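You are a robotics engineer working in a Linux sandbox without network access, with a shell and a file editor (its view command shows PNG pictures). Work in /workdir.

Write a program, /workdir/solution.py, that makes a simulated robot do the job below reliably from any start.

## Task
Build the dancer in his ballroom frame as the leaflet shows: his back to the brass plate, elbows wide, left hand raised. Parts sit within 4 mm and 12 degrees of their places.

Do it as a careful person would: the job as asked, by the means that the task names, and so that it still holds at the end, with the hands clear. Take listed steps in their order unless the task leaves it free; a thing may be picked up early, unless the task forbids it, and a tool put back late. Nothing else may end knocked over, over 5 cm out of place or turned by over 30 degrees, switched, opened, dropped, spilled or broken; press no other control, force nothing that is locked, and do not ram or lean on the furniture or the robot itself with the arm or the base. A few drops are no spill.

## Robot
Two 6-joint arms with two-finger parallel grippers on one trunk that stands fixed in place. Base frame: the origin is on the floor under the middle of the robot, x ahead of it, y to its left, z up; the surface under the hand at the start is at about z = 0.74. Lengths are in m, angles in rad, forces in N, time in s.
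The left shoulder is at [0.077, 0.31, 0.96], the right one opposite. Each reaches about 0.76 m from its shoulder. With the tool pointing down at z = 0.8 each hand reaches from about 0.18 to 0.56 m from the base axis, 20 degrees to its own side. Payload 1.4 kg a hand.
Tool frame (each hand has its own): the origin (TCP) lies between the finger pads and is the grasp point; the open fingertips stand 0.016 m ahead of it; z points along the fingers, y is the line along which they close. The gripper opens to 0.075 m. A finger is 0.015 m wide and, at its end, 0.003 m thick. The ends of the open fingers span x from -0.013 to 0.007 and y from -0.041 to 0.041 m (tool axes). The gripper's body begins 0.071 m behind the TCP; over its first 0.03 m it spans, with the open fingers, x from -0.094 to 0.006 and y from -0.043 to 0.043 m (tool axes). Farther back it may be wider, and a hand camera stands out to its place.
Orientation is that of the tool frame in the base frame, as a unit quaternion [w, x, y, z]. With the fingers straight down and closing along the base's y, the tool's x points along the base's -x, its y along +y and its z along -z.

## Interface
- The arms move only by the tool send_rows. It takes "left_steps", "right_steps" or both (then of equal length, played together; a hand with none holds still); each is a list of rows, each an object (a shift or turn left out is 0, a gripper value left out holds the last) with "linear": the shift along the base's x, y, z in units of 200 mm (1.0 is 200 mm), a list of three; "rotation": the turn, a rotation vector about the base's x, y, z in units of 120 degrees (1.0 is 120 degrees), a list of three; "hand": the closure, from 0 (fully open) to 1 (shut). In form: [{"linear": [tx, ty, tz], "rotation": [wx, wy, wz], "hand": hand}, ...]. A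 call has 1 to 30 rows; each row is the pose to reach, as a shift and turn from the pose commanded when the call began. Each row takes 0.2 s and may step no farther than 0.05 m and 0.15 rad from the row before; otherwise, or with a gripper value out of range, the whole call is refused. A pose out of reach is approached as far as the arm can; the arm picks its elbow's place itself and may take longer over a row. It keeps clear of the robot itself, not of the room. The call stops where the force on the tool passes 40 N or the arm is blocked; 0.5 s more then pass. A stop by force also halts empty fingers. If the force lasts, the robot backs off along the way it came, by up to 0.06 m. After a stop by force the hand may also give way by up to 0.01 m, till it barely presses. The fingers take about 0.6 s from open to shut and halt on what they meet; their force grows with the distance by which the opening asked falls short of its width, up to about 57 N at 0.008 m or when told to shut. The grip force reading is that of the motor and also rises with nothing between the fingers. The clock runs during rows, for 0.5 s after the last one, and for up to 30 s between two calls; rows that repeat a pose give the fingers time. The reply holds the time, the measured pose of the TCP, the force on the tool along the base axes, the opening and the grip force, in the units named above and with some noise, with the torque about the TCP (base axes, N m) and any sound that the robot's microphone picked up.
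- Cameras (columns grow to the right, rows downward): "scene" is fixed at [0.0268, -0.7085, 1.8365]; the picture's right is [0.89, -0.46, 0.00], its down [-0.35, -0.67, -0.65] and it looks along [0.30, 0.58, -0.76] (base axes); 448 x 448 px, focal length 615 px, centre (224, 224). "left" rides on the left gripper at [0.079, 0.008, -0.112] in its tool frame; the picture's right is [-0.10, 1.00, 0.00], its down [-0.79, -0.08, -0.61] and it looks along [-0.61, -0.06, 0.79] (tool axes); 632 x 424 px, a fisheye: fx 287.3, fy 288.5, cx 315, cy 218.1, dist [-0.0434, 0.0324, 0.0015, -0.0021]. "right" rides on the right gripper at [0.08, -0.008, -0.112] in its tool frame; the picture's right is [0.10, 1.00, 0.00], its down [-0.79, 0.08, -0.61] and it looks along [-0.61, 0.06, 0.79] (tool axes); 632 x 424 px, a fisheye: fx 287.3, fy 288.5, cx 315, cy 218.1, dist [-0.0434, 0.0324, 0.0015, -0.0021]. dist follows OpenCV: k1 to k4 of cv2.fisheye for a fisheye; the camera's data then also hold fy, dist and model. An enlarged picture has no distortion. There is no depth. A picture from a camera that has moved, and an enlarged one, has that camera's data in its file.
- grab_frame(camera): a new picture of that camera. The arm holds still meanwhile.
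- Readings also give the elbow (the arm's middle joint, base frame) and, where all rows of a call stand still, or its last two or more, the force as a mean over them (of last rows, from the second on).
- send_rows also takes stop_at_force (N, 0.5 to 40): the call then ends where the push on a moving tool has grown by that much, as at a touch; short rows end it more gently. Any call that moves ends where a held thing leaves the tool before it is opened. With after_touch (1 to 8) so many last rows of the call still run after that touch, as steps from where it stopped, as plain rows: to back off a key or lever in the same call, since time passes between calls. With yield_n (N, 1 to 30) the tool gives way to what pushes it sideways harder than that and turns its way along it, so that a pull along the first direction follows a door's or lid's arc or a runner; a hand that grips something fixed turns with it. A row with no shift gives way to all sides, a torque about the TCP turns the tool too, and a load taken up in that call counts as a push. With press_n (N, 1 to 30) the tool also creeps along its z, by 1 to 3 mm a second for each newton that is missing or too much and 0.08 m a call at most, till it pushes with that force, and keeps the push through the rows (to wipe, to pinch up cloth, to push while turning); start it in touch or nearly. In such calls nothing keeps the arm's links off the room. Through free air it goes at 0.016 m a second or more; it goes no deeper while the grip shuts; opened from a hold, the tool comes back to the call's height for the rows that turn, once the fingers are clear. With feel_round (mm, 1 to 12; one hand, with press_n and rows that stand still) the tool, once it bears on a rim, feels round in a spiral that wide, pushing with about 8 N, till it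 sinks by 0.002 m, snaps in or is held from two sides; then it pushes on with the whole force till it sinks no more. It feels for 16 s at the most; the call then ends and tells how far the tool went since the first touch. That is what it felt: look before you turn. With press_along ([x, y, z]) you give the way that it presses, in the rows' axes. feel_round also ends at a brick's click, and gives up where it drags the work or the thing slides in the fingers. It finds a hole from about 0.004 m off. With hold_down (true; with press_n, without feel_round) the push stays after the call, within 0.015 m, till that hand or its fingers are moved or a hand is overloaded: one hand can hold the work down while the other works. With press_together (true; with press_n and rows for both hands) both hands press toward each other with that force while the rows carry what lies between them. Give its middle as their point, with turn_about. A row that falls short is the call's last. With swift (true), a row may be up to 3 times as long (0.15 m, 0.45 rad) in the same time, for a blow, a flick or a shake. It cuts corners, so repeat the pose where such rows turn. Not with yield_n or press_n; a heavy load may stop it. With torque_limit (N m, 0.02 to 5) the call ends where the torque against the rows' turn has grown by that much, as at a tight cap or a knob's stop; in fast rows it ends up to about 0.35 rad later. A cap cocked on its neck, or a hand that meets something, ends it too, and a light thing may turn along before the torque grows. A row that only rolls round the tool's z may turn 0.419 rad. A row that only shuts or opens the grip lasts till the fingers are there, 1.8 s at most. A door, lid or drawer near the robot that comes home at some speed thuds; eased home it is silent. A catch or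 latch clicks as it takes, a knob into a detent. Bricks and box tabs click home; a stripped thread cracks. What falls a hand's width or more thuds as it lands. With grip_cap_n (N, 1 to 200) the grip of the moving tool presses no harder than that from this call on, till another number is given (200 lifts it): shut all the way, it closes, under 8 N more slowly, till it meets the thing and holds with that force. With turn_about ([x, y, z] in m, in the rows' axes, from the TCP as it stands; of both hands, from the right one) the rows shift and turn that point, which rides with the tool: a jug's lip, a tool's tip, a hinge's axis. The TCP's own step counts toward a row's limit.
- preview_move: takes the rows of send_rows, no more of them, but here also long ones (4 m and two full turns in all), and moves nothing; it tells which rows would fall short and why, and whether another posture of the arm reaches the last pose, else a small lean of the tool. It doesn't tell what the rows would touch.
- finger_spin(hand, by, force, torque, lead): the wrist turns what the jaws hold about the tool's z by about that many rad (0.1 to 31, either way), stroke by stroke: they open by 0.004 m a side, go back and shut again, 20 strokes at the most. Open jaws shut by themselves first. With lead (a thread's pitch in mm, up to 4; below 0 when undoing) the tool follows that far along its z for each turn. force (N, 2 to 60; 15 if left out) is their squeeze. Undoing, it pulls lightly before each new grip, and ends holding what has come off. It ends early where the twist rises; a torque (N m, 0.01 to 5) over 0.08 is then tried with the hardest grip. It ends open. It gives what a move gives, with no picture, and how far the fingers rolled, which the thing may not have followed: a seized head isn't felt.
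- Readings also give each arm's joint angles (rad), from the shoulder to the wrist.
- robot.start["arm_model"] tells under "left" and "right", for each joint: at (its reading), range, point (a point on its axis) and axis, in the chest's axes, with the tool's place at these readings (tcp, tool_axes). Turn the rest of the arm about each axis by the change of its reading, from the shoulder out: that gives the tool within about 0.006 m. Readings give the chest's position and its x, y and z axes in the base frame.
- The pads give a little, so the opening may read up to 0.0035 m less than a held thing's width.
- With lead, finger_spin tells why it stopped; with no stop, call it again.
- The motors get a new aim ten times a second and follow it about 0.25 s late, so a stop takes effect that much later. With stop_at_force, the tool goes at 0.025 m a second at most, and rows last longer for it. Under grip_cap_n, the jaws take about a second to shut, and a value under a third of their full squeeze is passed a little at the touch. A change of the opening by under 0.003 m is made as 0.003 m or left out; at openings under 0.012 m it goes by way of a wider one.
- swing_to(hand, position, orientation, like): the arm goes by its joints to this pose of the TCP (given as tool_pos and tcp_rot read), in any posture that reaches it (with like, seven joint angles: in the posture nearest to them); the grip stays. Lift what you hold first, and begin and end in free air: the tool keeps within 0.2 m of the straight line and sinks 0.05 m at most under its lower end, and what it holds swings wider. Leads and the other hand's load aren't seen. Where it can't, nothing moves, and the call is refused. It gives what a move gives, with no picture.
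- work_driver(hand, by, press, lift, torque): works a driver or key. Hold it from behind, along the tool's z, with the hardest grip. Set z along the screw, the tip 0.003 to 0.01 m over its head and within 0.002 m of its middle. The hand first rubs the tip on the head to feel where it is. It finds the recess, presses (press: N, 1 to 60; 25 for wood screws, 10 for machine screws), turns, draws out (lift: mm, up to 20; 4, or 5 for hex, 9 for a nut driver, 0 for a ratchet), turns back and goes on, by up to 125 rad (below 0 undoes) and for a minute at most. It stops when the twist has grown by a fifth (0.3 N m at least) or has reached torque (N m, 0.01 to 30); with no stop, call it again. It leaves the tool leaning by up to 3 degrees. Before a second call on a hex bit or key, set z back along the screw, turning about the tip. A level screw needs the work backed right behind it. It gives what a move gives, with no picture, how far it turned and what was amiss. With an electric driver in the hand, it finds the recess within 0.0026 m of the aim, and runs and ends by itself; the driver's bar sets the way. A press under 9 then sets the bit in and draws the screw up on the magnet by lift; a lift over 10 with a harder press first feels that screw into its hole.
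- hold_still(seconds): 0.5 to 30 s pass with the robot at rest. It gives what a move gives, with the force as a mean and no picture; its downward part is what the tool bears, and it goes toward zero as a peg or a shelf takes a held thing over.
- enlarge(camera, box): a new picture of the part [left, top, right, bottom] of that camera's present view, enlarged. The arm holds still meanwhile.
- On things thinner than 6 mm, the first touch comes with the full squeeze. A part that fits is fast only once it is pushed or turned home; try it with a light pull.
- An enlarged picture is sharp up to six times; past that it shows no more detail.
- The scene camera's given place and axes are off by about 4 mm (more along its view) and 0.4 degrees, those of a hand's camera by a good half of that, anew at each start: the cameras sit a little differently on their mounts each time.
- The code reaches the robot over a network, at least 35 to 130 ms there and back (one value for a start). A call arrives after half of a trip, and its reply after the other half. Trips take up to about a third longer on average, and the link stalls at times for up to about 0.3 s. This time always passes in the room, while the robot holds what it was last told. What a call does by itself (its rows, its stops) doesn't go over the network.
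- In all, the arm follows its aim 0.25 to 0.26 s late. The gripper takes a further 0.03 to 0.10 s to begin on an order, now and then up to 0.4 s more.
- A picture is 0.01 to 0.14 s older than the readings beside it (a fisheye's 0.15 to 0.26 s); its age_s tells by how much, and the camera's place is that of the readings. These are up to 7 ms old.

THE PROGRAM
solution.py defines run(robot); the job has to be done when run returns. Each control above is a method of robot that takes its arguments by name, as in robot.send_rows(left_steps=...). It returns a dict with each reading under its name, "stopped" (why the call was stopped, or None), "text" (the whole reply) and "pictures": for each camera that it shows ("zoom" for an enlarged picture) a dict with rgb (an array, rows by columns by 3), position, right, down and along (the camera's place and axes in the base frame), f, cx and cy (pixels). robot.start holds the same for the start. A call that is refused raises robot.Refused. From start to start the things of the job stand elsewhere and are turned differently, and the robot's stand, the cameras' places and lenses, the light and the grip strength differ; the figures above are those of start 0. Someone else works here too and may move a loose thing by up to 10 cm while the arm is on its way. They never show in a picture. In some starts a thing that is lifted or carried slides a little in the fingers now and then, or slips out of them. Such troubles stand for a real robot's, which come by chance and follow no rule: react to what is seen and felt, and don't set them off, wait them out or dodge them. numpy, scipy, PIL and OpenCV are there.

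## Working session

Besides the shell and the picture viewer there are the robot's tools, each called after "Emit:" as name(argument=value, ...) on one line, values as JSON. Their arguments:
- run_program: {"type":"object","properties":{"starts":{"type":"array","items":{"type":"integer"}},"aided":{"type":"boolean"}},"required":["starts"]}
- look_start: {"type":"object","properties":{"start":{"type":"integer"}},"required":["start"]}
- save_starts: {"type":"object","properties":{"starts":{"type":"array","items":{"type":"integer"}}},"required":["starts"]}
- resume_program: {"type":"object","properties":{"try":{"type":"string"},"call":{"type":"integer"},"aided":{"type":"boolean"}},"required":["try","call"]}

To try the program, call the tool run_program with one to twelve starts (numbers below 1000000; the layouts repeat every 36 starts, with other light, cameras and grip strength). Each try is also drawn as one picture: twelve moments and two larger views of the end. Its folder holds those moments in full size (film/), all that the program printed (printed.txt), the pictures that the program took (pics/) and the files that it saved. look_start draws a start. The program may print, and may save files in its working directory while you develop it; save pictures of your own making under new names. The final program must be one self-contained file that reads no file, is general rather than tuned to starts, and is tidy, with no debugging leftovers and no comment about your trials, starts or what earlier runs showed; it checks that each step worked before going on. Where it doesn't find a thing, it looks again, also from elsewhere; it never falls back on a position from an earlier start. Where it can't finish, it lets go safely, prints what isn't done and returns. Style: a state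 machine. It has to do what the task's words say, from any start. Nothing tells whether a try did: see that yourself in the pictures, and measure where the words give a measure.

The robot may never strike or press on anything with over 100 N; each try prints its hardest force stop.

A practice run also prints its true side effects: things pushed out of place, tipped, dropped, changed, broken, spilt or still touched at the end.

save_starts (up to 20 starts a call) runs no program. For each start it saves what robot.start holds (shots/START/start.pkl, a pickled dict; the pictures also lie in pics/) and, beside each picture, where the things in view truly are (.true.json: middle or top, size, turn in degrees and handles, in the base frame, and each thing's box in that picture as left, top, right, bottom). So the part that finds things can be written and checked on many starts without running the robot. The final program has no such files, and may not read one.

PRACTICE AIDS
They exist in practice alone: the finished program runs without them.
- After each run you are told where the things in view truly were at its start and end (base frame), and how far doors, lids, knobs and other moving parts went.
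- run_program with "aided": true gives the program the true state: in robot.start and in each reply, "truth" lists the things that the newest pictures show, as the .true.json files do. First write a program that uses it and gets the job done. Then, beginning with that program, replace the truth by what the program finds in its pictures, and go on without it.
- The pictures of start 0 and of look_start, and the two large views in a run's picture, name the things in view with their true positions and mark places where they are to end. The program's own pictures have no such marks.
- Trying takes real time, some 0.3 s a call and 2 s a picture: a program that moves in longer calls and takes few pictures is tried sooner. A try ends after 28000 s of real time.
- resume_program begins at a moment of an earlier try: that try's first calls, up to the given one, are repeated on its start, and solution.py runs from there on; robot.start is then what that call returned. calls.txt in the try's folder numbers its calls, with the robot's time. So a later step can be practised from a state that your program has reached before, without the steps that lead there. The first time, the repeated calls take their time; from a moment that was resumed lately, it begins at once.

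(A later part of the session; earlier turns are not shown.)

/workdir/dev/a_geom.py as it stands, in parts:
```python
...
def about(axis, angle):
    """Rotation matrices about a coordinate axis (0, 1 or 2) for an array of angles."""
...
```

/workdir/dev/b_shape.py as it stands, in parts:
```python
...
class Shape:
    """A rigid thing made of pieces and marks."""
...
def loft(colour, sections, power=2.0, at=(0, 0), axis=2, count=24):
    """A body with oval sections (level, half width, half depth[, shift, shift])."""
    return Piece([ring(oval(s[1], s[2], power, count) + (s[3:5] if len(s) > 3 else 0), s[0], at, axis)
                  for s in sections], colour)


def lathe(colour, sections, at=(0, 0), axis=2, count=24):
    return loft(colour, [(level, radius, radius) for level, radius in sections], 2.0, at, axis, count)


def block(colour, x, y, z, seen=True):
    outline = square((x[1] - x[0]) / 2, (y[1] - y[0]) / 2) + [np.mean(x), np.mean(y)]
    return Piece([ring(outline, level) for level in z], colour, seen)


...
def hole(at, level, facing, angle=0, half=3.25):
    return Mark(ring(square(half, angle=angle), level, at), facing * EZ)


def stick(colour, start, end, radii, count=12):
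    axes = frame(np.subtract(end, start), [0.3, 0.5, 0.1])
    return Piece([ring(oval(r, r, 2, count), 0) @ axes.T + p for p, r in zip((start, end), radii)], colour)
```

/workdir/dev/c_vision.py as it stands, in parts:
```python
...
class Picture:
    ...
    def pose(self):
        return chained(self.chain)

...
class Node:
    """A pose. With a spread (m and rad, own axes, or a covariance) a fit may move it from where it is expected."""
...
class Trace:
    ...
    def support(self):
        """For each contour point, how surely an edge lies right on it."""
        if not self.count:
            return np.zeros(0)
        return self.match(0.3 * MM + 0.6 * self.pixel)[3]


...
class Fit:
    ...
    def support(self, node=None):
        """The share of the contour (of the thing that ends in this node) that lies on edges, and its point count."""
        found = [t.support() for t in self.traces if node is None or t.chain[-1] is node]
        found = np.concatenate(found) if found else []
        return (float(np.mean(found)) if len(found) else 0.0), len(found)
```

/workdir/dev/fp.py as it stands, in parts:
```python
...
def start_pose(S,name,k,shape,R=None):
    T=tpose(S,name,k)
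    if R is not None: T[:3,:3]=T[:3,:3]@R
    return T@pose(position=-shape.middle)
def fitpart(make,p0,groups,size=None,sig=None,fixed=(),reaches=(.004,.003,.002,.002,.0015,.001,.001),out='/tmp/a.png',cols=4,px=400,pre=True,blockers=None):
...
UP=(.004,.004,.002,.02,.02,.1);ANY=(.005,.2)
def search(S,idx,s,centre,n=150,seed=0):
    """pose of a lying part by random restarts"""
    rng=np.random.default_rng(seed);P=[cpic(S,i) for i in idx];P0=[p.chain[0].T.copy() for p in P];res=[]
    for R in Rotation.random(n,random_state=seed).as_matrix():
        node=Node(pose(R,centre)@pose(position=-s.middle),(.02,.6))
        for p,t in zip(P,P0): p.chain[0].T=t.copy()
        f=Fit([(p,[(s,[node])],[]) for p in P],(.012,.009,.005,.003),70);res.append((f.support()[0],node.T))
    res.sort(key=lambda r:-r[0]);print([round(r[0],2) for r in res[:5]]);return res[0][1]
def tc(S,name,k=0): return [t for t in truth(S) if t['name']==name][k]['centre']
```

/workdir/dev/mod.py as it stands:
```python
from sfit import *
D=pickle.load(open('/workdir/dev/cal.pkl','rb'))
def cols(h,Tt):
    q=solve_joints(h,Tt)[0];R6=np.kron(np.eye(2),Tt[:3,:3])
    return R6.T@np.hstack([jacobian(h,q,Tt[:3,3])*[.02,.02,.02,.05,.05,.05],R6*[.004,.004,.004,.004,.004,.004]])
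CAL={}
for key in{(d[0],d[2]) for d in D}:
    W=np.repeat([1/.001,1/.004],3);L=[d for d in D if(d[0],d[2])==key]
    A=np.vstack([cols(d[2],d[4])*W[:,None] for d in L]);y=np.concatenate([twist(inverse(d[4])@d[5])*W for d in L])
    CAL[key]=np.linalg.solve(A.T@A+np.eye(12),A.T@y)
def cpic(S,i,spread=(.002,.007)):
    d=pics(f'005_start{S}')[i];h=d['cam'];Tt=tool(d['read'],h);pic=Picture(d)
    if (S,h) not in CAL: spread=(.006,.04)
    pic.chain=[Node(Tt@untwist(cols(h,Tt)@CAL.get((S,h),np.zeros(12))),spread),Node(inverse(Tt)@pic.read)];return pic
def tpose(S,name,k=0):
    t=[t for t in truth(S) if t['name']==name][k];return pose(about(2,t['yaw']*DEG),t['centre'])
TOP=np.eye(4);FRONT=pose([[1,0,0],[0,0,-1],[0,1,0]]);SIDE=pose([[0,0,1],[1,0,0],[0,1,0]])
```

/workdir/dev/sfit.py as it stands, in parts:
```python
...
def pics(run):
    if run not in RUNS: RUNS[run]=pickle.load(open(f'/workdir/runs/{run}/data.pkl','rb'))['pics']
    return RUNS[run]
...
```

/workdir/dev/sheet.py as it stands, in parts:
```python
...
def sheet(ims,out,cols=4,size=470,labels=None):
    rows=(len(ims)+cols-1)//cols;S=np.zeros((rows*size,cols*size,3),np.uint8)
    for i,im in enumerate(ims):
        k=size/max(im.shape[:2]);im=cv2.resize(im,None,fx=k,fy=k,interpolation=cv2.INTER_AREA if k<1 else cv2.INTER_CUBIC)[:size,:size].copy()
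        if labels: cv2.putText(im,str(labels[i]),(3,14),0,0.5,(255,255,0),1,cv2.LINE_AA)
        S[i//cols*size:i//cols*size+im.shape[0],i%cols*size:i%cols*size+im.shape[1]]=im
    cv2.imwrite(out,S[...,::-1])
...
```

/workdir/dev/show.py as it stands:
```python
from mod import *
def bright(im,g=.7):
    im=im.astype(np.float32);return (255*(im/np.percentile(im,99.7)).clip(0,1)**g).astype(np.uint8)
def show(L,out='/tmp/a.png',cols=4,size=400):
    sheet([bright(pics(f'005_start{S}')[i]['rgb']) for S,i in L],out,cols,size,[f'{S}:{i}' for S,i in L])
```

View /tmp/a.png

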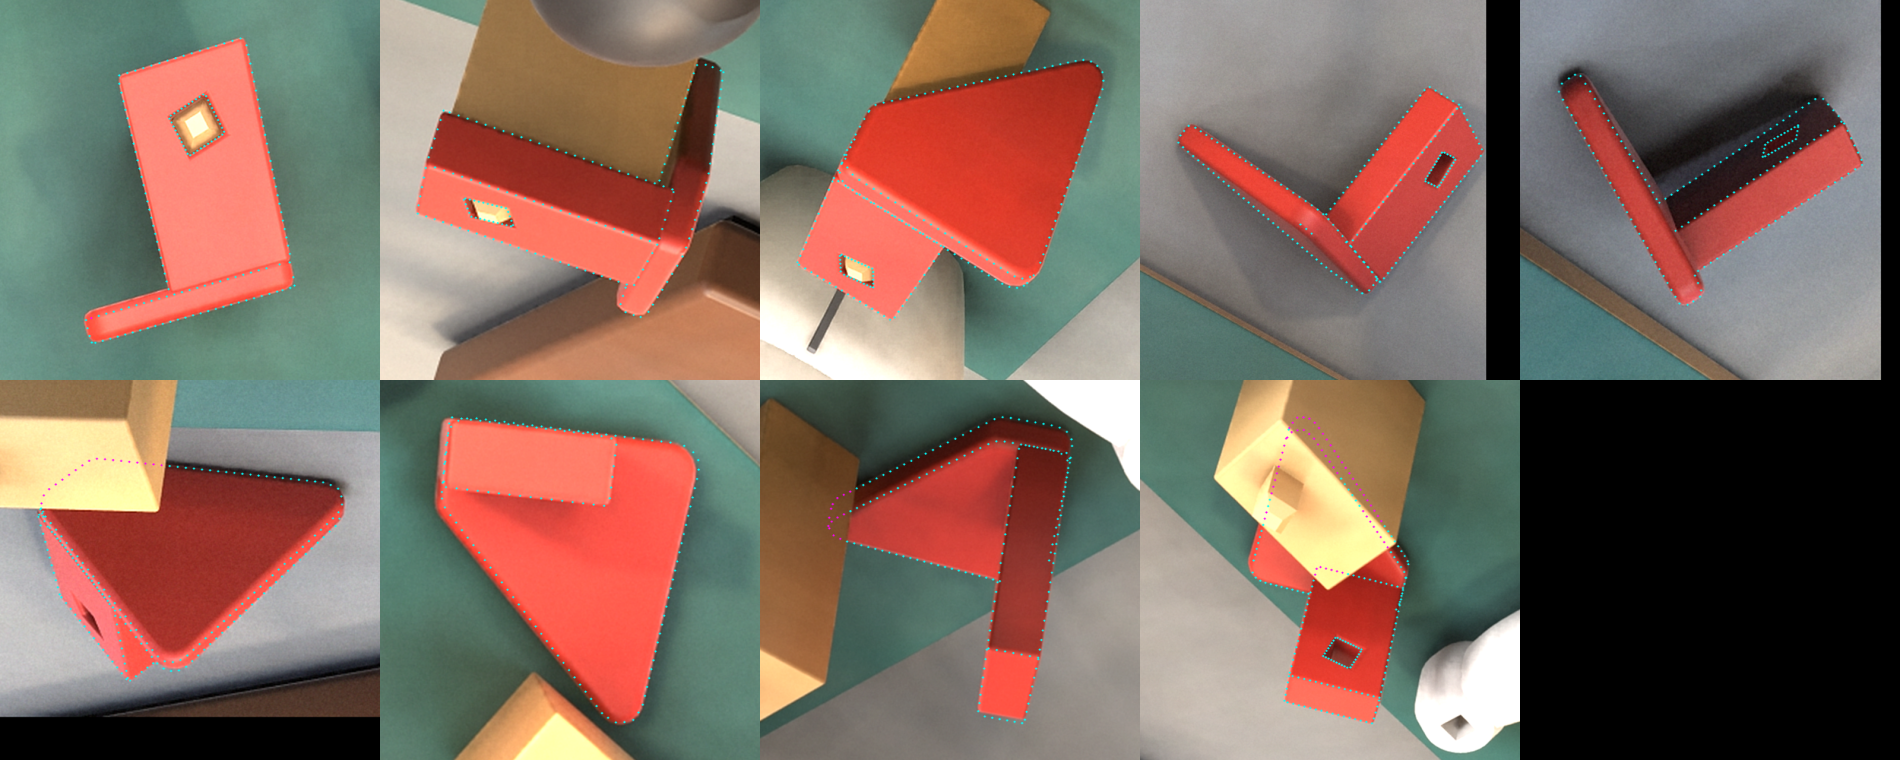

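View /tmp/c.png

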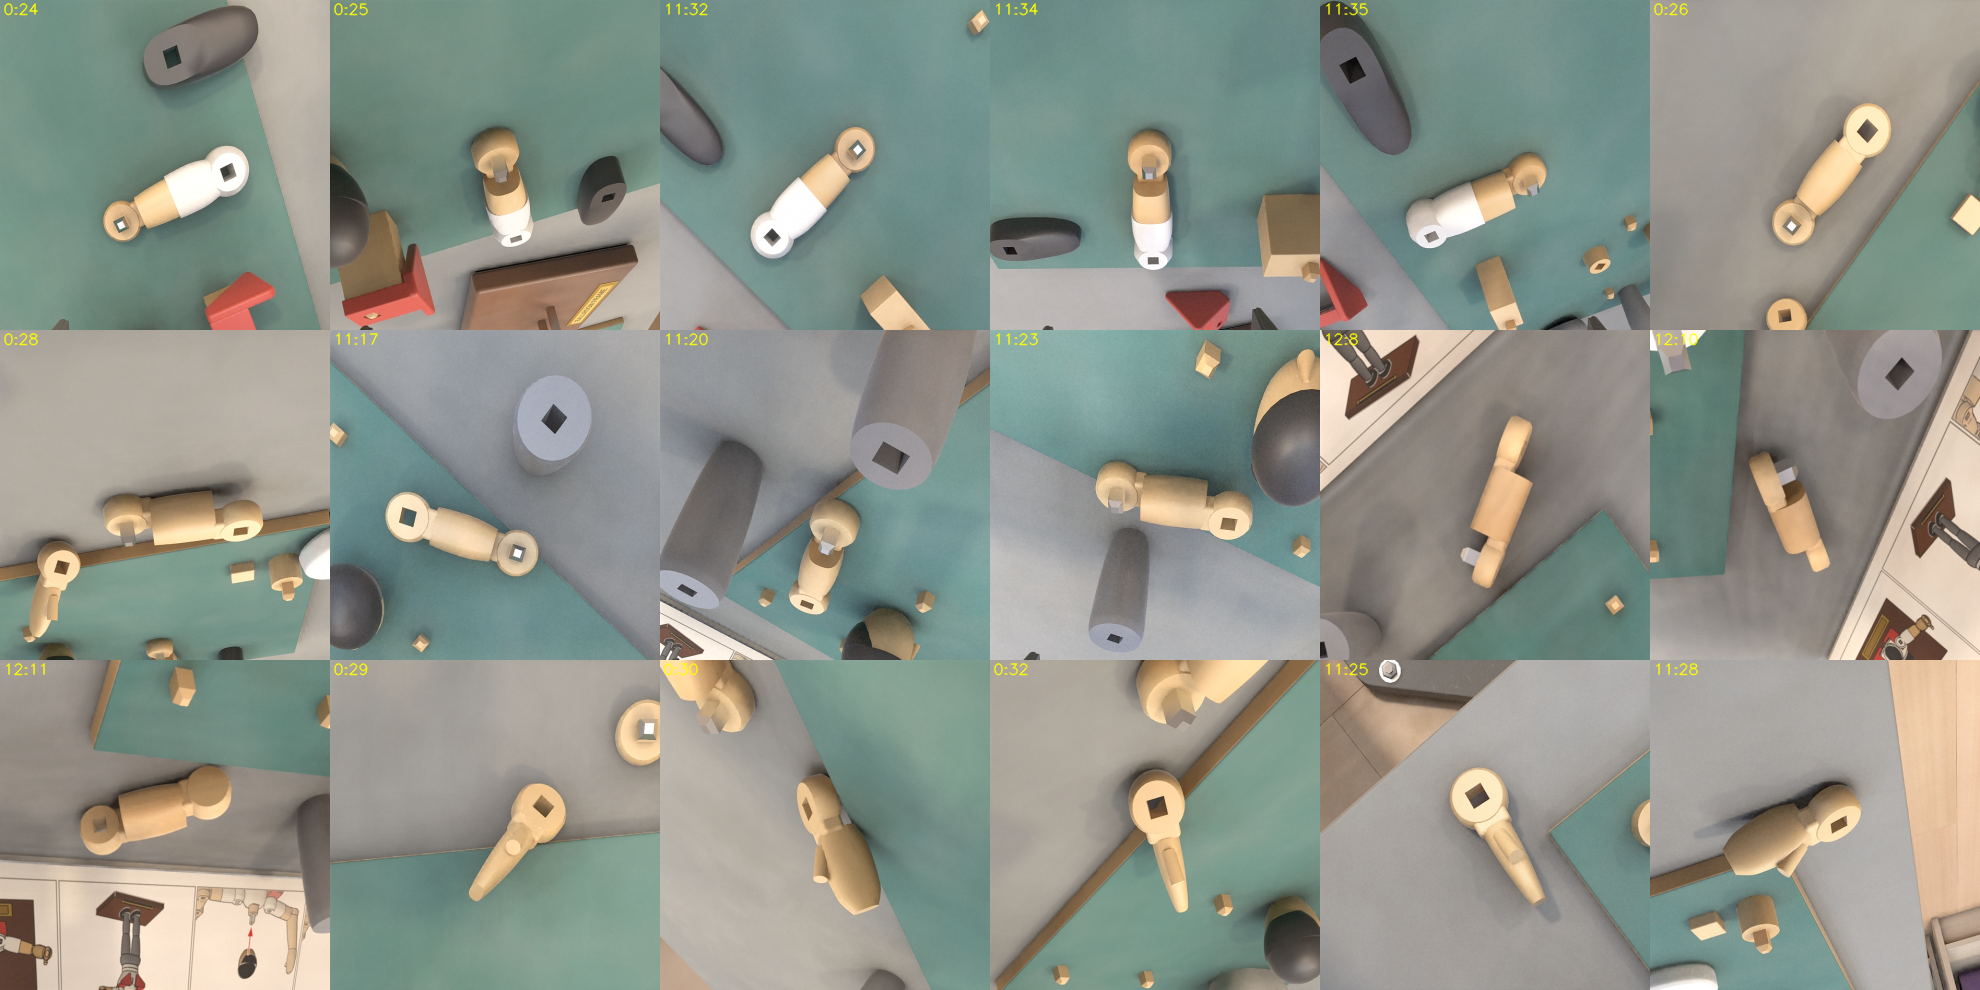

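```bash
cd /workdir/dev; cat > m_arm.py <<'E'
from fp import *
def disc(x,low,high,r,e,colour=WOOD): return lathe(colour,[(low,r-e),(low+2.2,r),(high-2.2,r),(high,r-e)],(x,0),count=20)
def upper(p):
    ball=lathe(WHITE,[(0,p['r0']),(4,p['r1']),(9,p['r2']),(14,p['r1']),(p['h'],p['r0'])],count=20)
    sl=loft(WHITE,[(p['x0'],p['a0'],p['b0'],0,9),(18,p['a1'],p['b1'],0,9),(p['x2'],p['a2'],p['b2'],0,9)],p['pw'],axis=0,count=20)
    wd=loft(WOOD,[(p['x2'],p['a3'],p['b3'],0,9),(p['x4'],p['a4'],p['b4'],0,9)],p['pw'],axis=0,count=20)
    link=block(WOOD,(p['x4'],p['L']-7),(-p['lw'],p['lw']),(p['lz'],p['dh']-.5))
    return Shape(ball,sl,wd,link,disc(p['L'],0,p['dh'],p['dr'],p['de']),peg((p['L'],0),p['dh'],p['top'],half=p['ph'],tip=(p['t0'],p['t1'])),hole((0,0),p['h'],1,half=p['hh']))
p0=dict(r0=8,r1=10.3,r2=11,h=18,x0=7,a0=8,b0=8,a1=10,b1=9,x2=28,a2=10,b2=9,a3=9.5,b3=8.7,x4=45.5,a4=7.5,b4=7.5,pw=2.2,L=56,lw=5,lz=1,dh=9,dr=9.5,de=1.2,top=17,ph=3,t0=1.4,t1=2.3,hh=3.1)
s=upper(p0)
fitpart(upper,p0,[(0,[24,25],start_pose(0,'upper arm',1,s),UP),(11,[32,34,35],start_pose(11,'upper arm',0,s),UP)],size=(76,22,18),sig=dict(pw=.3),cols=5,px=390,out='/tmp/a.png',pre=6)
def fore(p):
    body=loft(WOOD,[(p['x0'],p['a0'],p['b0']),(20,p['a1'],p['b1']),(30,p['a2'],p['b2']),(p['x3'],p['a3'],p['b3'])],p['pw'],axis=0,count=20)
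    return Shape(disc(0,0,p['dh'],p['dr'],p['de']),block(WOOD,(7,p['x0']),(-p['lw'],p['lw']),(.5,p['lz'])),body,block(WOOD,(p['x3'],p['L']-7),(-p['lw'],p['lw']),(-p['lz'],-.5)),disc(p['L'],-p['dh'],0,p['dr'],p['de']),peg((p['L'],0),0,p['top'],half=p['ph'],tip=(p['t0'],p['t1'])),hole((0,0),p['dh'],1,half=p['hh']),hole((0,0),0,-1,half=p['hh']))
p0=dict(x0=11,a0=7.5,b0=8.5,a1=9,b1=9,a2=8.5,b2=9,x3=37.5,a3=6.5,b3=8,pw=2.2,L=48,lw=5,lz=8,dh=9,dr=9.5,de=1.2,top=8,ph=3,t0=1.4,t1=2.3,hh=3.1)
s=fore(p0)
fitpart(fore,p0,[(0,[26,28],start_pose(0,'level forearm',0,s),UP),(11,[17,20,23],start_pose(11,'level forearm',0,s),ANY),(12,[8,10,11],search(12,[8,11],s,tc(12,'level forearm')),ANY)],size=(67,19,18),sig=dict(pw=.3),cols=4,px=400,out='/tmp/b.png',pre=6)
def hand(p):
    palm=loft(WOOD,[(p['x0'],p['a0'],p['b0'],0,p['z']),(19,p['a1'],p['b1'],0,p['z']),(27,p['a2'],p['b2'],0,p['z']),(34,p['a3'],p['b3'],0,p['z']),(p['x4'],p['a4'],p['b4'],0,p['z'])],2,axis=0,count=16)
    th=stick(WOOD,(p['tx0'],0,p['tz0']),(p['tx1'],0,p['tz1']),(p['tr0'],p['tr1']))
    return Shape(disc(0,0,p['dh'],p['dr'],p['de']),block(WOOD,(7,p['x0']+1),(-p['lw'],p['lw']),(.5,p['lz'])),palm,th,hole((0,0),p['dh'],1,half=p['hh']),hole((0,0),0,-1,half=p['hh']))
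p0=dict(x0=11,a0=4.5,b0=6,a1=4.7,b1=9,a2=4.2,b2=9.5,a3=3.3,b3=8,x4=40.5,a4=2,b4=4.5,z=1,tx0=15,tz0=7,tx1=25,tz1=13.5,tr0=3,tr1=2.5,lw=4.5,lz=8,dh=9,dr=9.5,de=1.2,hh=3.1)
s=hand(p0)
fitpart(hand,p0,[(0,[29,30,32],search(0,[29,32],s,tc(0,'level hand')),ANY),(11,[25,28],search(11,[25,28],s,tc(11,'level hand')),ANY)],size=(50,19,24),sig=dict(z=3),cols=5,px=390,out='/tmp/c.png',pre=6)
ims=[cv2.imread(f'/tmp/{k}.png') for k in 'abc'];W=max(i.shape[1] for i in ims)
cv2.imwrite('/tmp/a.png',np.vstack([np.pad(i,((0,0),(0,W-i.shape[1]),(0,0))) for i in ims]))
E
time python3 m_arm.py
```

```text
r0=8.05(0.0) r1=10.72(0.1) r2=10.93(0.1) h=18.19(0.1) x0=6.33(0.1) a0=9.02(0.1) b0=8.93(0.2) a1=10.77(0.1) b1=9.04(0.1) x2=27.81(0.1) a2=10.19(0.1) b2=9.03(0.2) a3=9.48(0.1) b3=9.13(0.2) x4=44.84(0.2) a4=7.97(0.1) b4=8.84(0.2) pw=2.76(0.1) L=55.49(0.2) lw=5.94(0.1) lz=1.29(0.4) dh=8.89(0.1) dr=9.73(0.0) de=1.15(0.1) top=17.27(0.2) ph=2.90(0.1) t0=1.31(0.1) t1=1.76(0.4) hh=2.97(0.0)
support [0.9, 0.87, 0.88, 0.88, 0.88]
size [76.15 21.86 18.32] mid [27.15  0.    9.03]
pose [387.13  -2.33 748.21] [ -0.06   0.16 -89.78]
pose [437.37 366.8  749.54] [ 0.35  0.02 89.84]
[0.63, 0.61, 0.61, 0.6, 0.6]
x0=10.72(0.1) a0=7.82(0.1) b0=8.77(0.1) a1=8.60(0.1) b1=8.60(0.1) a2=8.15(0.1) b2=8.78(0.1) x3=36.87(0.1) a3=6.71(0.1) b3=8.94(0.1) pw=2.92(0.1) L=47.43(0.1) lw=5.82(0.1) lz=8.39(0.1) dh=8.84(0.1) dr=9.65(0.0) de=1.13(0.0) top=8.38(0.1) ph=2.95(0.0) t0=1.40(0.1) t1=1.85(0.3) hh=2.97(0.0)
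support [0.9, 0.88, 0.87, 0.86, 0.86, 0.77, 0.66, 0.5]
size [66.74 19.31 17.88] mid [23.72  0.    0.  ]
pose [ 325.01 -214.97  750.19] [-0.45  0.01 -5.75]
pose [ 539.56 -161.51  757.48] [  -0.58   -0.36 -156.5 ]
pose [ 599.1  -175.77  772.19] [29.09 93.1  66.75]
[0.85, 0.84, 0.83, 0.83, 0.83]
[0.83, 0.83, 0.82, 0.81, 0.8]
x0=10.70(0.1) a0=5.19(0.1) b0=7.50(0.2) a1=4.94(0.1) b1=9.91(0.2) a2=4.42(0.1) b2=9.61(0.1) a3=3.58(0.1) b3=8.70(0.2) x4=39.89(0.1) a4=2.65(0.1) b4=5.20(0.2) z=1.61(0.2) tx0=16.81(0.1) tz0=7.06(0.2) tx1=25.00(0.1) tz1=13.66(0.2) tr0=5.23(0.1) tr1=2.87(0.1) lw=5.91(0.1) lz=7.71(0.1) dh=8.93(0.1) dr=9.71(0.0) de=1.09(0.0) hh=3.00(0.0)
support [0.86, 0.87, 0.87, 0.86, 0.86]
size [49.6  19.42 24.15] mid [15.09  0.    3.77]
pose [ 414.64 -193.59  745.95] [ 16.67 -36.1   44.05]
pose [ 305.41 -198.69  742.76] [ -1.63 -14.7   -6.69]
real	0m18.656s
user	0m19.694s
sys	0m0.174s
```

View /tmp/a.png

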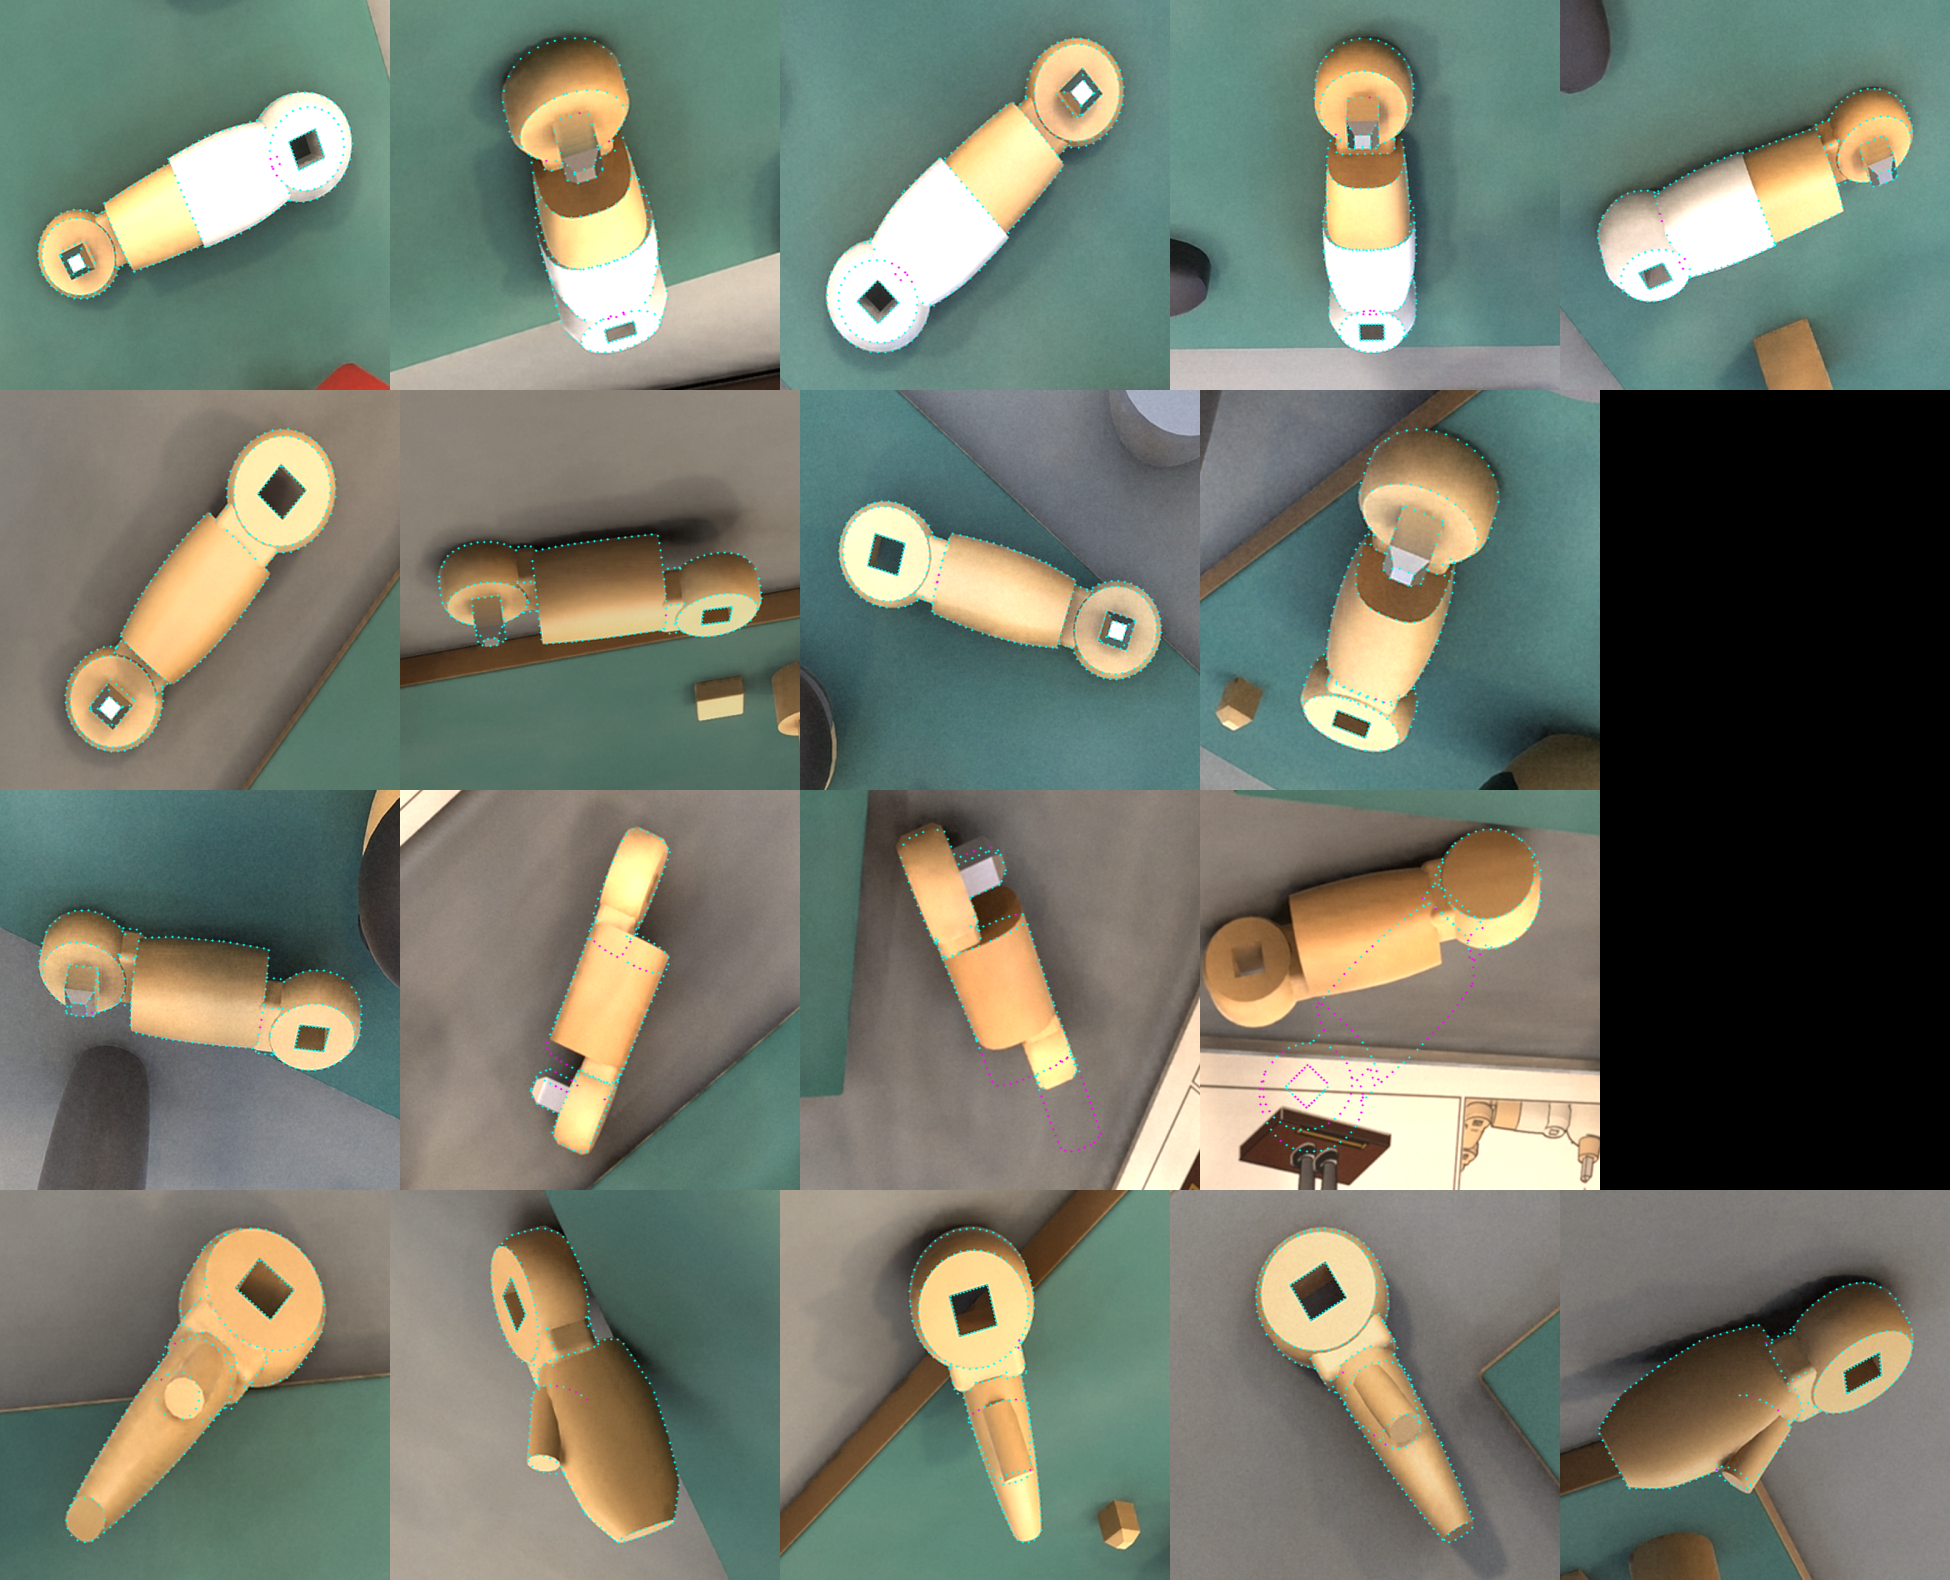

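```bash
cd /workdir/dev; python3 - <<'E'
from show import *
L=[(11,36),(11,38),(11,39),(11,40),(17,0),(17,4),(11,42),(11,43),(11,44),(11,46),(11,47),(11,48),(0,33),(0,34),(0,36),(0,37),(0,38),(0,40),(0,41),(0,42)]
ims=[]
for S,i in L:
    im=pics(f'005_start{S}')[i]['rgb'];h=im.shape[0];ims.append(bright(im[h//8:-h//8,h//8:-h//8]))
sheet(ims,'/tmp/a.png',5,390,[f'{S}:{i}' for S,i in L])
E
```

```text
(no output)
```

View /tmp/a.png

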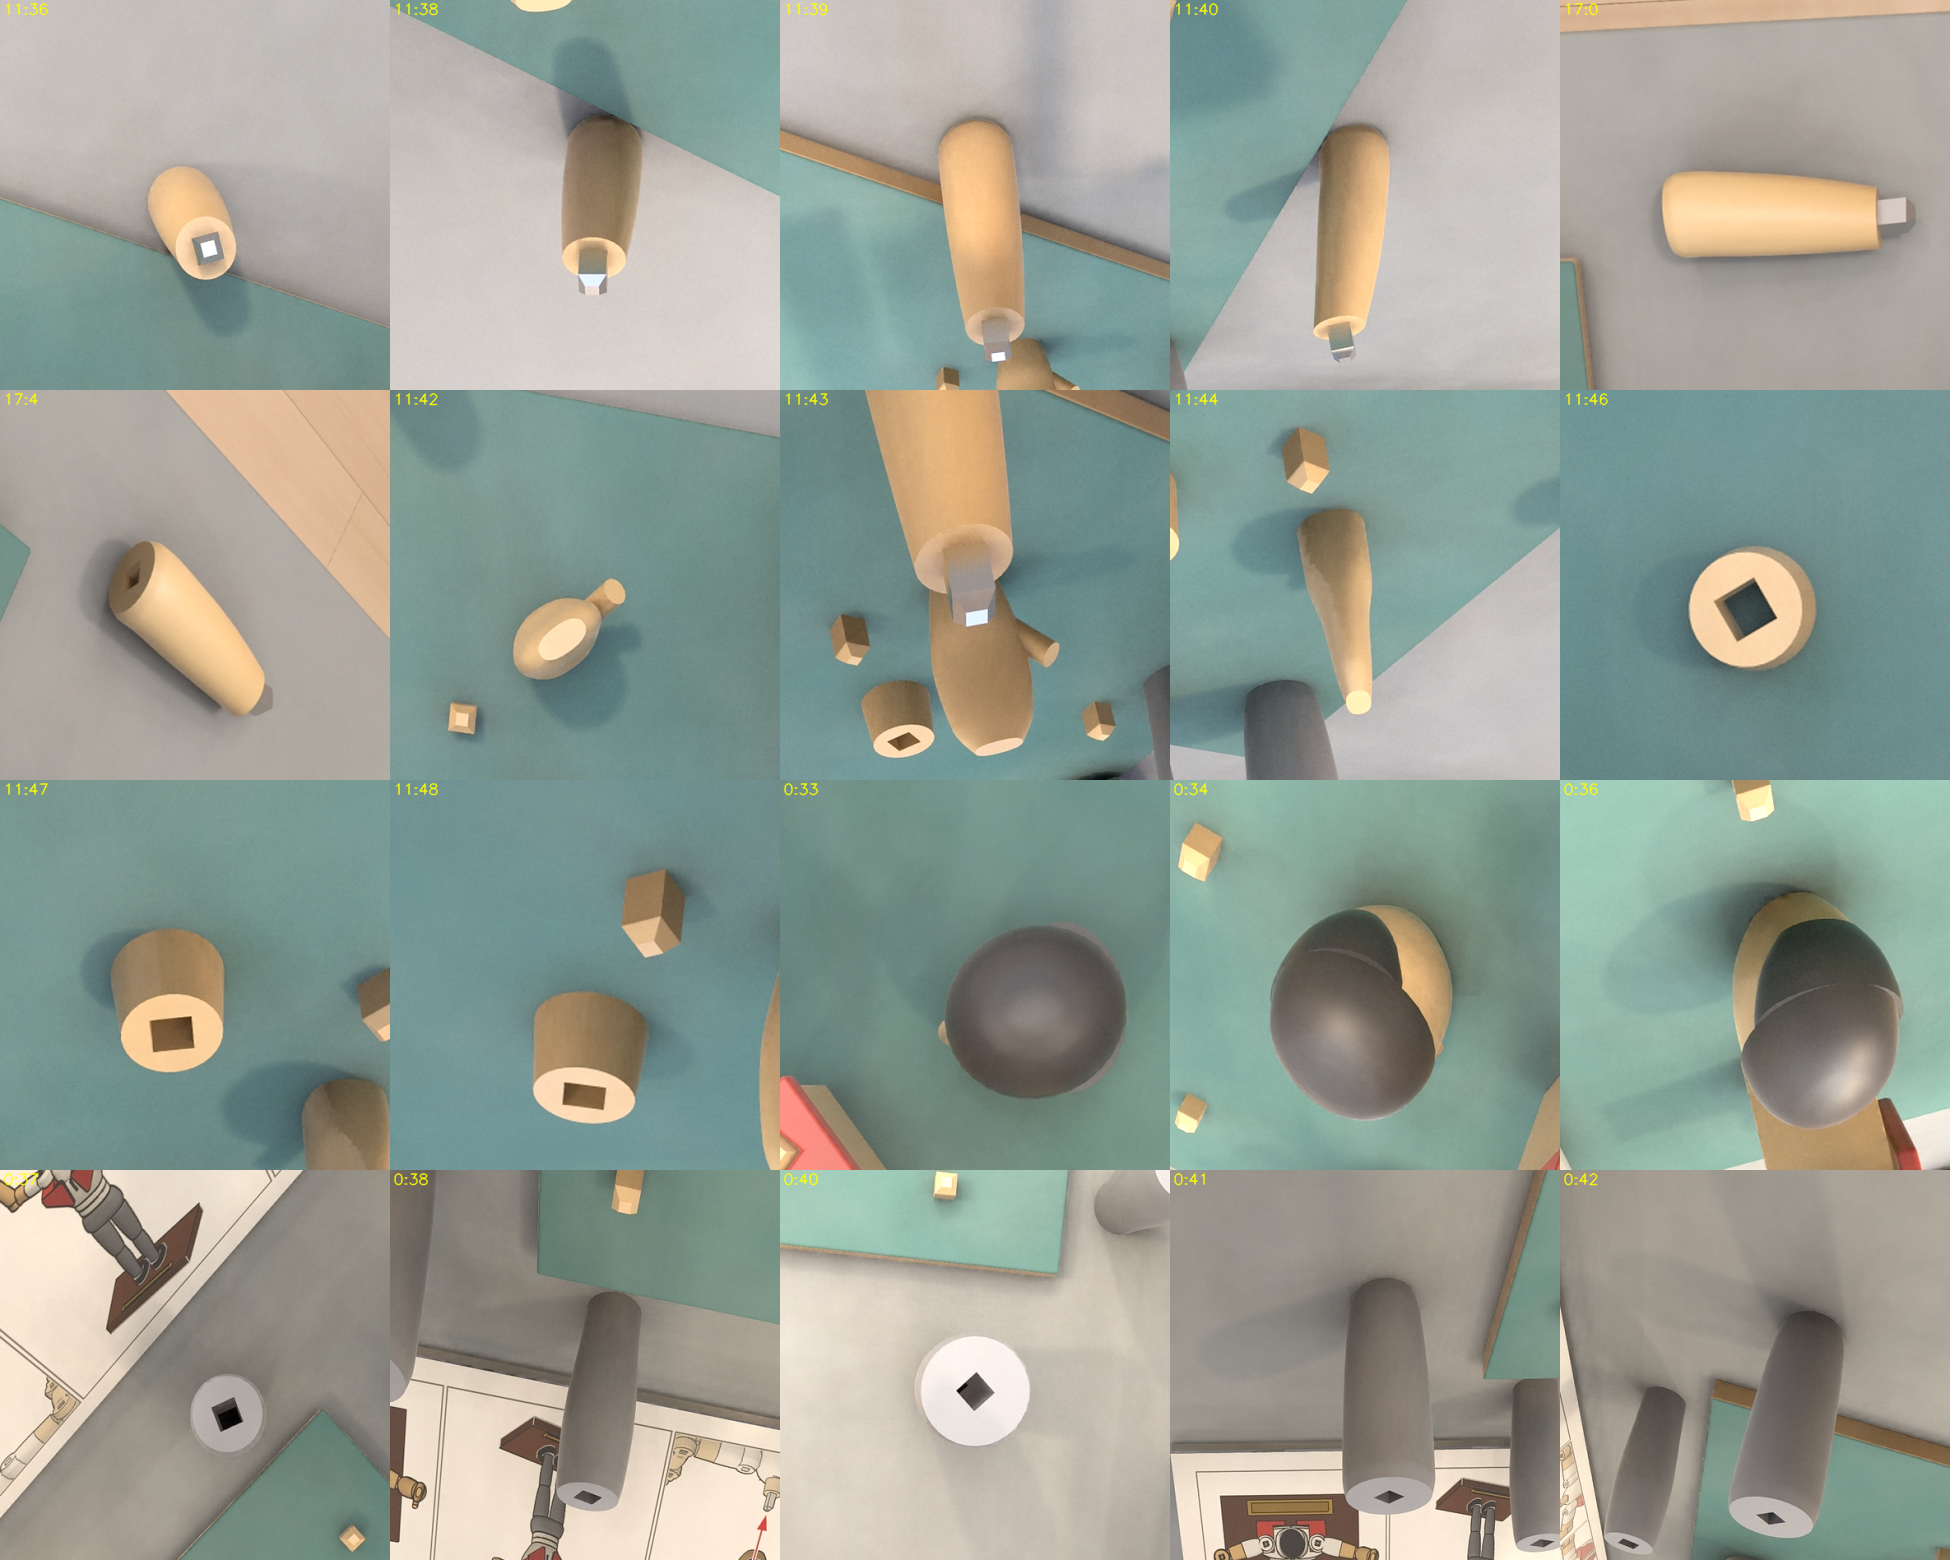

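```bash
cd /workdir/dev; cat > m_rest.py <<'E'
from fp import *
def rf(p):
    b=loft(WOOD,[(0,p['r0'],p['r0']),(4,p['r1'],p['r1'],p['s1'],0),(16,p['r2'],p['r2'],p['s2'],0),(33,p['r3'],p['r3'],p['s3'],0),(p['h'],p['r4'],p['r4'],p['s4'],0)],count=20)
    return Shape(b,peg((p['s4'],0),p['h'],p['top'],half=p['ph'],tip=(p['t0'],p['t1'])),hole((0,0),0,-1,half=3))
p0=dict(r0=8.5,r1=9.5,s1=.3,r2=9.5,s2=3,r3=8.3,s3=7,h=50,r4=6.7,s4=11.5,top=59,ph=3,t0=1.4,t1=2.2);s=rf(p0)
fitpart(rf,p0,[(11,[36,38,39,40],start_pose(11,'raised forearm',0,s),UP),(17,[0,4],search(17,[0,4],s,tc(17,'raised forearm'),300),ANY)],size=(28,19,59),cols=6,px=325,out='/tmp/a.png',pre=6)
def rh(p):
    b=loft(WOOD,[(0,p['a0'],p['b0']),(8,p['a1'],p['b1'],p['s1'],0),(19,p['a2'],p['b2'],p['s2'],0)],count=20)
    c=loft(WOOD,[(19,p['a2'],p['b2'],p['s2'],0),(29,p['a3'],p['b3'],p['s3'],0),(p['h'],p['a4'],p['b4'],p['s4'],0)],count=20)
    return Shape(b,c,stick(WOOD,(p['tx0'],p['ty0'],p['tz0']),(p['tx1'],p['ty1'],p['tz1']),(3.2,p['tr'])))
p0=dict(a0=7,b0=7,a1=6.8,b1=8,s1=0,a2=4.8,b2=10,s2=1,a3=3.6,b3=8.6,s3=2,h=37,a4=2.6,b4=5,s4=3,tx0=0,ty0=-6,tz0=12,tx1=0,ty1=-14,tz1=21,tr=2.6);s=rh(p0)
fitpart(rh,p0,[(11,[42,43,44],start_pose(11,'raised hand',0,s),UP)],size=(14,26,37),cols=3,px=325,out='/tmp/b.png',pre=6,sig=dict(s3=3,s4=3,s2=3))
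def nk(p): return Shape(lathe(WOOD,[(0,p['r0']),(p['h'],p['r1'])],count=20),hole((0,0),p['h'],1,half=p['hh']))
p0=dict(r0=8.5,r1=7.3,h=11,hh=3);s=nk(p0)
fitpart(nk,p0,[(11,[46,47,48],start_pose(11,'neck ring',0,s),UP)],size=(17,17,11),cols=3,px=325,out='/tmp/c.png',pre=10)
def leg(p):
    return Shape(loft(GREY,[(0,p['a0'],p['b0'],0,p['y0']),(.3*p['h'],p['a1'],p['b1'],0,p['y1']),(.55*p['h'],p['a2'],p['b2'],0,p['y2']),(.78*p['h'],p['a3'],p['b3'],0,p['y3']),(p['h'],p['a4'],p['b4'],0,p['y4'])],count=20),hole((0,0),p['h'],1,half=p['hh']))
def legfit(p0,idx,xy,out):
    s=leg(p0);best=(-1,)
    for dx in(-4,0,4):
      for dy in(-4,0,4):
        for yaw in range(0,90,15):
            n=Node(pose(about(2,yaw*DEG),(xy[0]+dx*MM,xy[1]+dy*MM,.741)),(.004,.004,.001,.01,.01,.3));f=Fit([(cpic(0,i),[(s,[n])],[]) for i in idx],(.006,.004,.002,.0015),140)
            if f.support()[0]>best[0]: best=(f.support()[0],n.T)
    T=best[1];T[2,3]=.741
    fitpart(leg,p0,[(0,idx,T,(.004,.004,.0005,.005,.005,.1))],cols=3,px=325,out=out,pre=2,sig=dict(h=4,y0=.3,y1=.5,y2=.5,y3=.5,y4=.5))
legfit(dict(a0=8,b0=8,y0=0,a1=9,b1=9,y1=0,a2=10,b2=10,y2=0,a3=9.8,b3=9.8,y3=0,a4=8.5,b4=8.5,y4=0,h=62,hh=3),[37,38],(.591,-.174),'/tmp/d.png')
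legfit(dict(a0=8.5,b0=8.5,y0=0,a1=11,b1=11,y1=0,a2=12,b2=12,y2=0,a3=12.5,b3=12.5,y3=0,a4=11.5,b4=11.5,y4=0,h=67,hh=3),[40,41,42],(.547,-.228),'/tmp/e.png')
I={k:cv2.imread(f'/tmp/{k}.png') for k in 'abcde'}
cv2.imwrite('/tmp/a.png',np.vstack([I['a'],np.hstack([I['b'],I['c']]),np.hstack([I['d'],I['e']])]))
E
time python3 m_rest.py
```

```text
[0.89, 0.88, 0.88, 0.88, 0.87]
r0=8.53(0.1) r1=9.63(0.1) s1=-0.20(0.2) r2=9.50(0.1) s2=2.16(0.2) r3=8.73(0.1) s3=6.35(0.2) h=49.92(0.2) r4=7.06(0.0) s4=11.37(0.2) top=58.91(0.2) ph=2.97(0.0) t0=1.41(0.1) t1=1.96(0.3)
support [0.89, 0.86, 0.88, 0.88, 0.88, 0.87]
size [28.26 19.27 58.91] mid [ 4.3   0.   29.45]
pose [482.08 561.95 741.59] [  0.46   0.84 -57.47]
pose [177.86 576.16 752.98] [-73.46  36.58  55.38]
a0=7.09(0.1) b0=6.96(0.2) a1=7.06(0.1) b1=8.55(0.1) s1=-0.14(0.2) a2=5.67(0.1) b2=9.71(0.1) s2=0.82(0.3) a3=4.01(0.1) b3=9.27(0.1) s3=-0.17(0.4) h=37.17(0.2) a4=2.64(0.1) b4=5.31(0.1) s4=-0.23(0.5) tx0=-0.52(0.4) ty0=-5.79(0.9) tz0=11.95(1.1) tx1=1.37(0.4) ty1=-14.32(0.1) tz1=21.60(0.2) tr=2.57(0.1)
support [0.81, 0.77, 0.7]
size [14.28 25.97 37.17] mid [-0.06 -3.28 18.58]
pose [528.28 500.76 749.07] [  0.17   0.16 129.74]
r0=8.53(0.1) r1=7.64(0.1) h=11.11(0.1) hh=3.03(0.0)
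support [0.9, 0.91, 0.9]
size [17.06 17.06 11.11] mid [0.   0.   5.55]
pose [534.35 459.03 747.29] [  -0.47    0.11 -122.44]
a0=7.91(0.2) b0=8.01(0.5) y0=0.04(0.3) a1=9.04(0.4) b1=9.07(1.2) y1=0.03(0.4) a2=10.30(0.4) b2=10.35(1.2) y2=0.11(0.4) a3=10.37(0.1) b3=10.44(0.1) y3=0.04(0.1) a4=9.07(0.2) b4=8.98(0.2) y4=0.08(0.2) h=58.02(0.6) hh=3.06(0.1)
support [0.91, 0.91]
size [20.74 20.89 58.02] mid [ 0.    0.04 29.01]
pose [ 592.79 -163.57  741.1 ] [-0.31 -0.64 63.74]
a0=9.63(0.2) b0=9.25(0.2) y0=0.02(0.2) a1=11.94(0.4) b1=11.51(0.4) y1=-0.08(0.2) a2=12.68(0.4) b2=12.59(0.4) y2=-0.06(0.2) a3=13.35(0.2) b3=13.26(0.2) y3=-0.06(0.1) a4=12.46(0.1) b4=12.32(0.1) y4=-0.00(0.1) h=62.26(0.4) hh=3.01(0.1)
support [0.91, 0.69, 0.87]
size [26.7  26.51 62.26] mid [ 0.   -0.06 31.13]
pose [ 546.11 -222.07  740.92] [ 0.47 -0.17 44.9 ]
real	0m14.883s
user	0m14.664s
sys	0m0.367s
```

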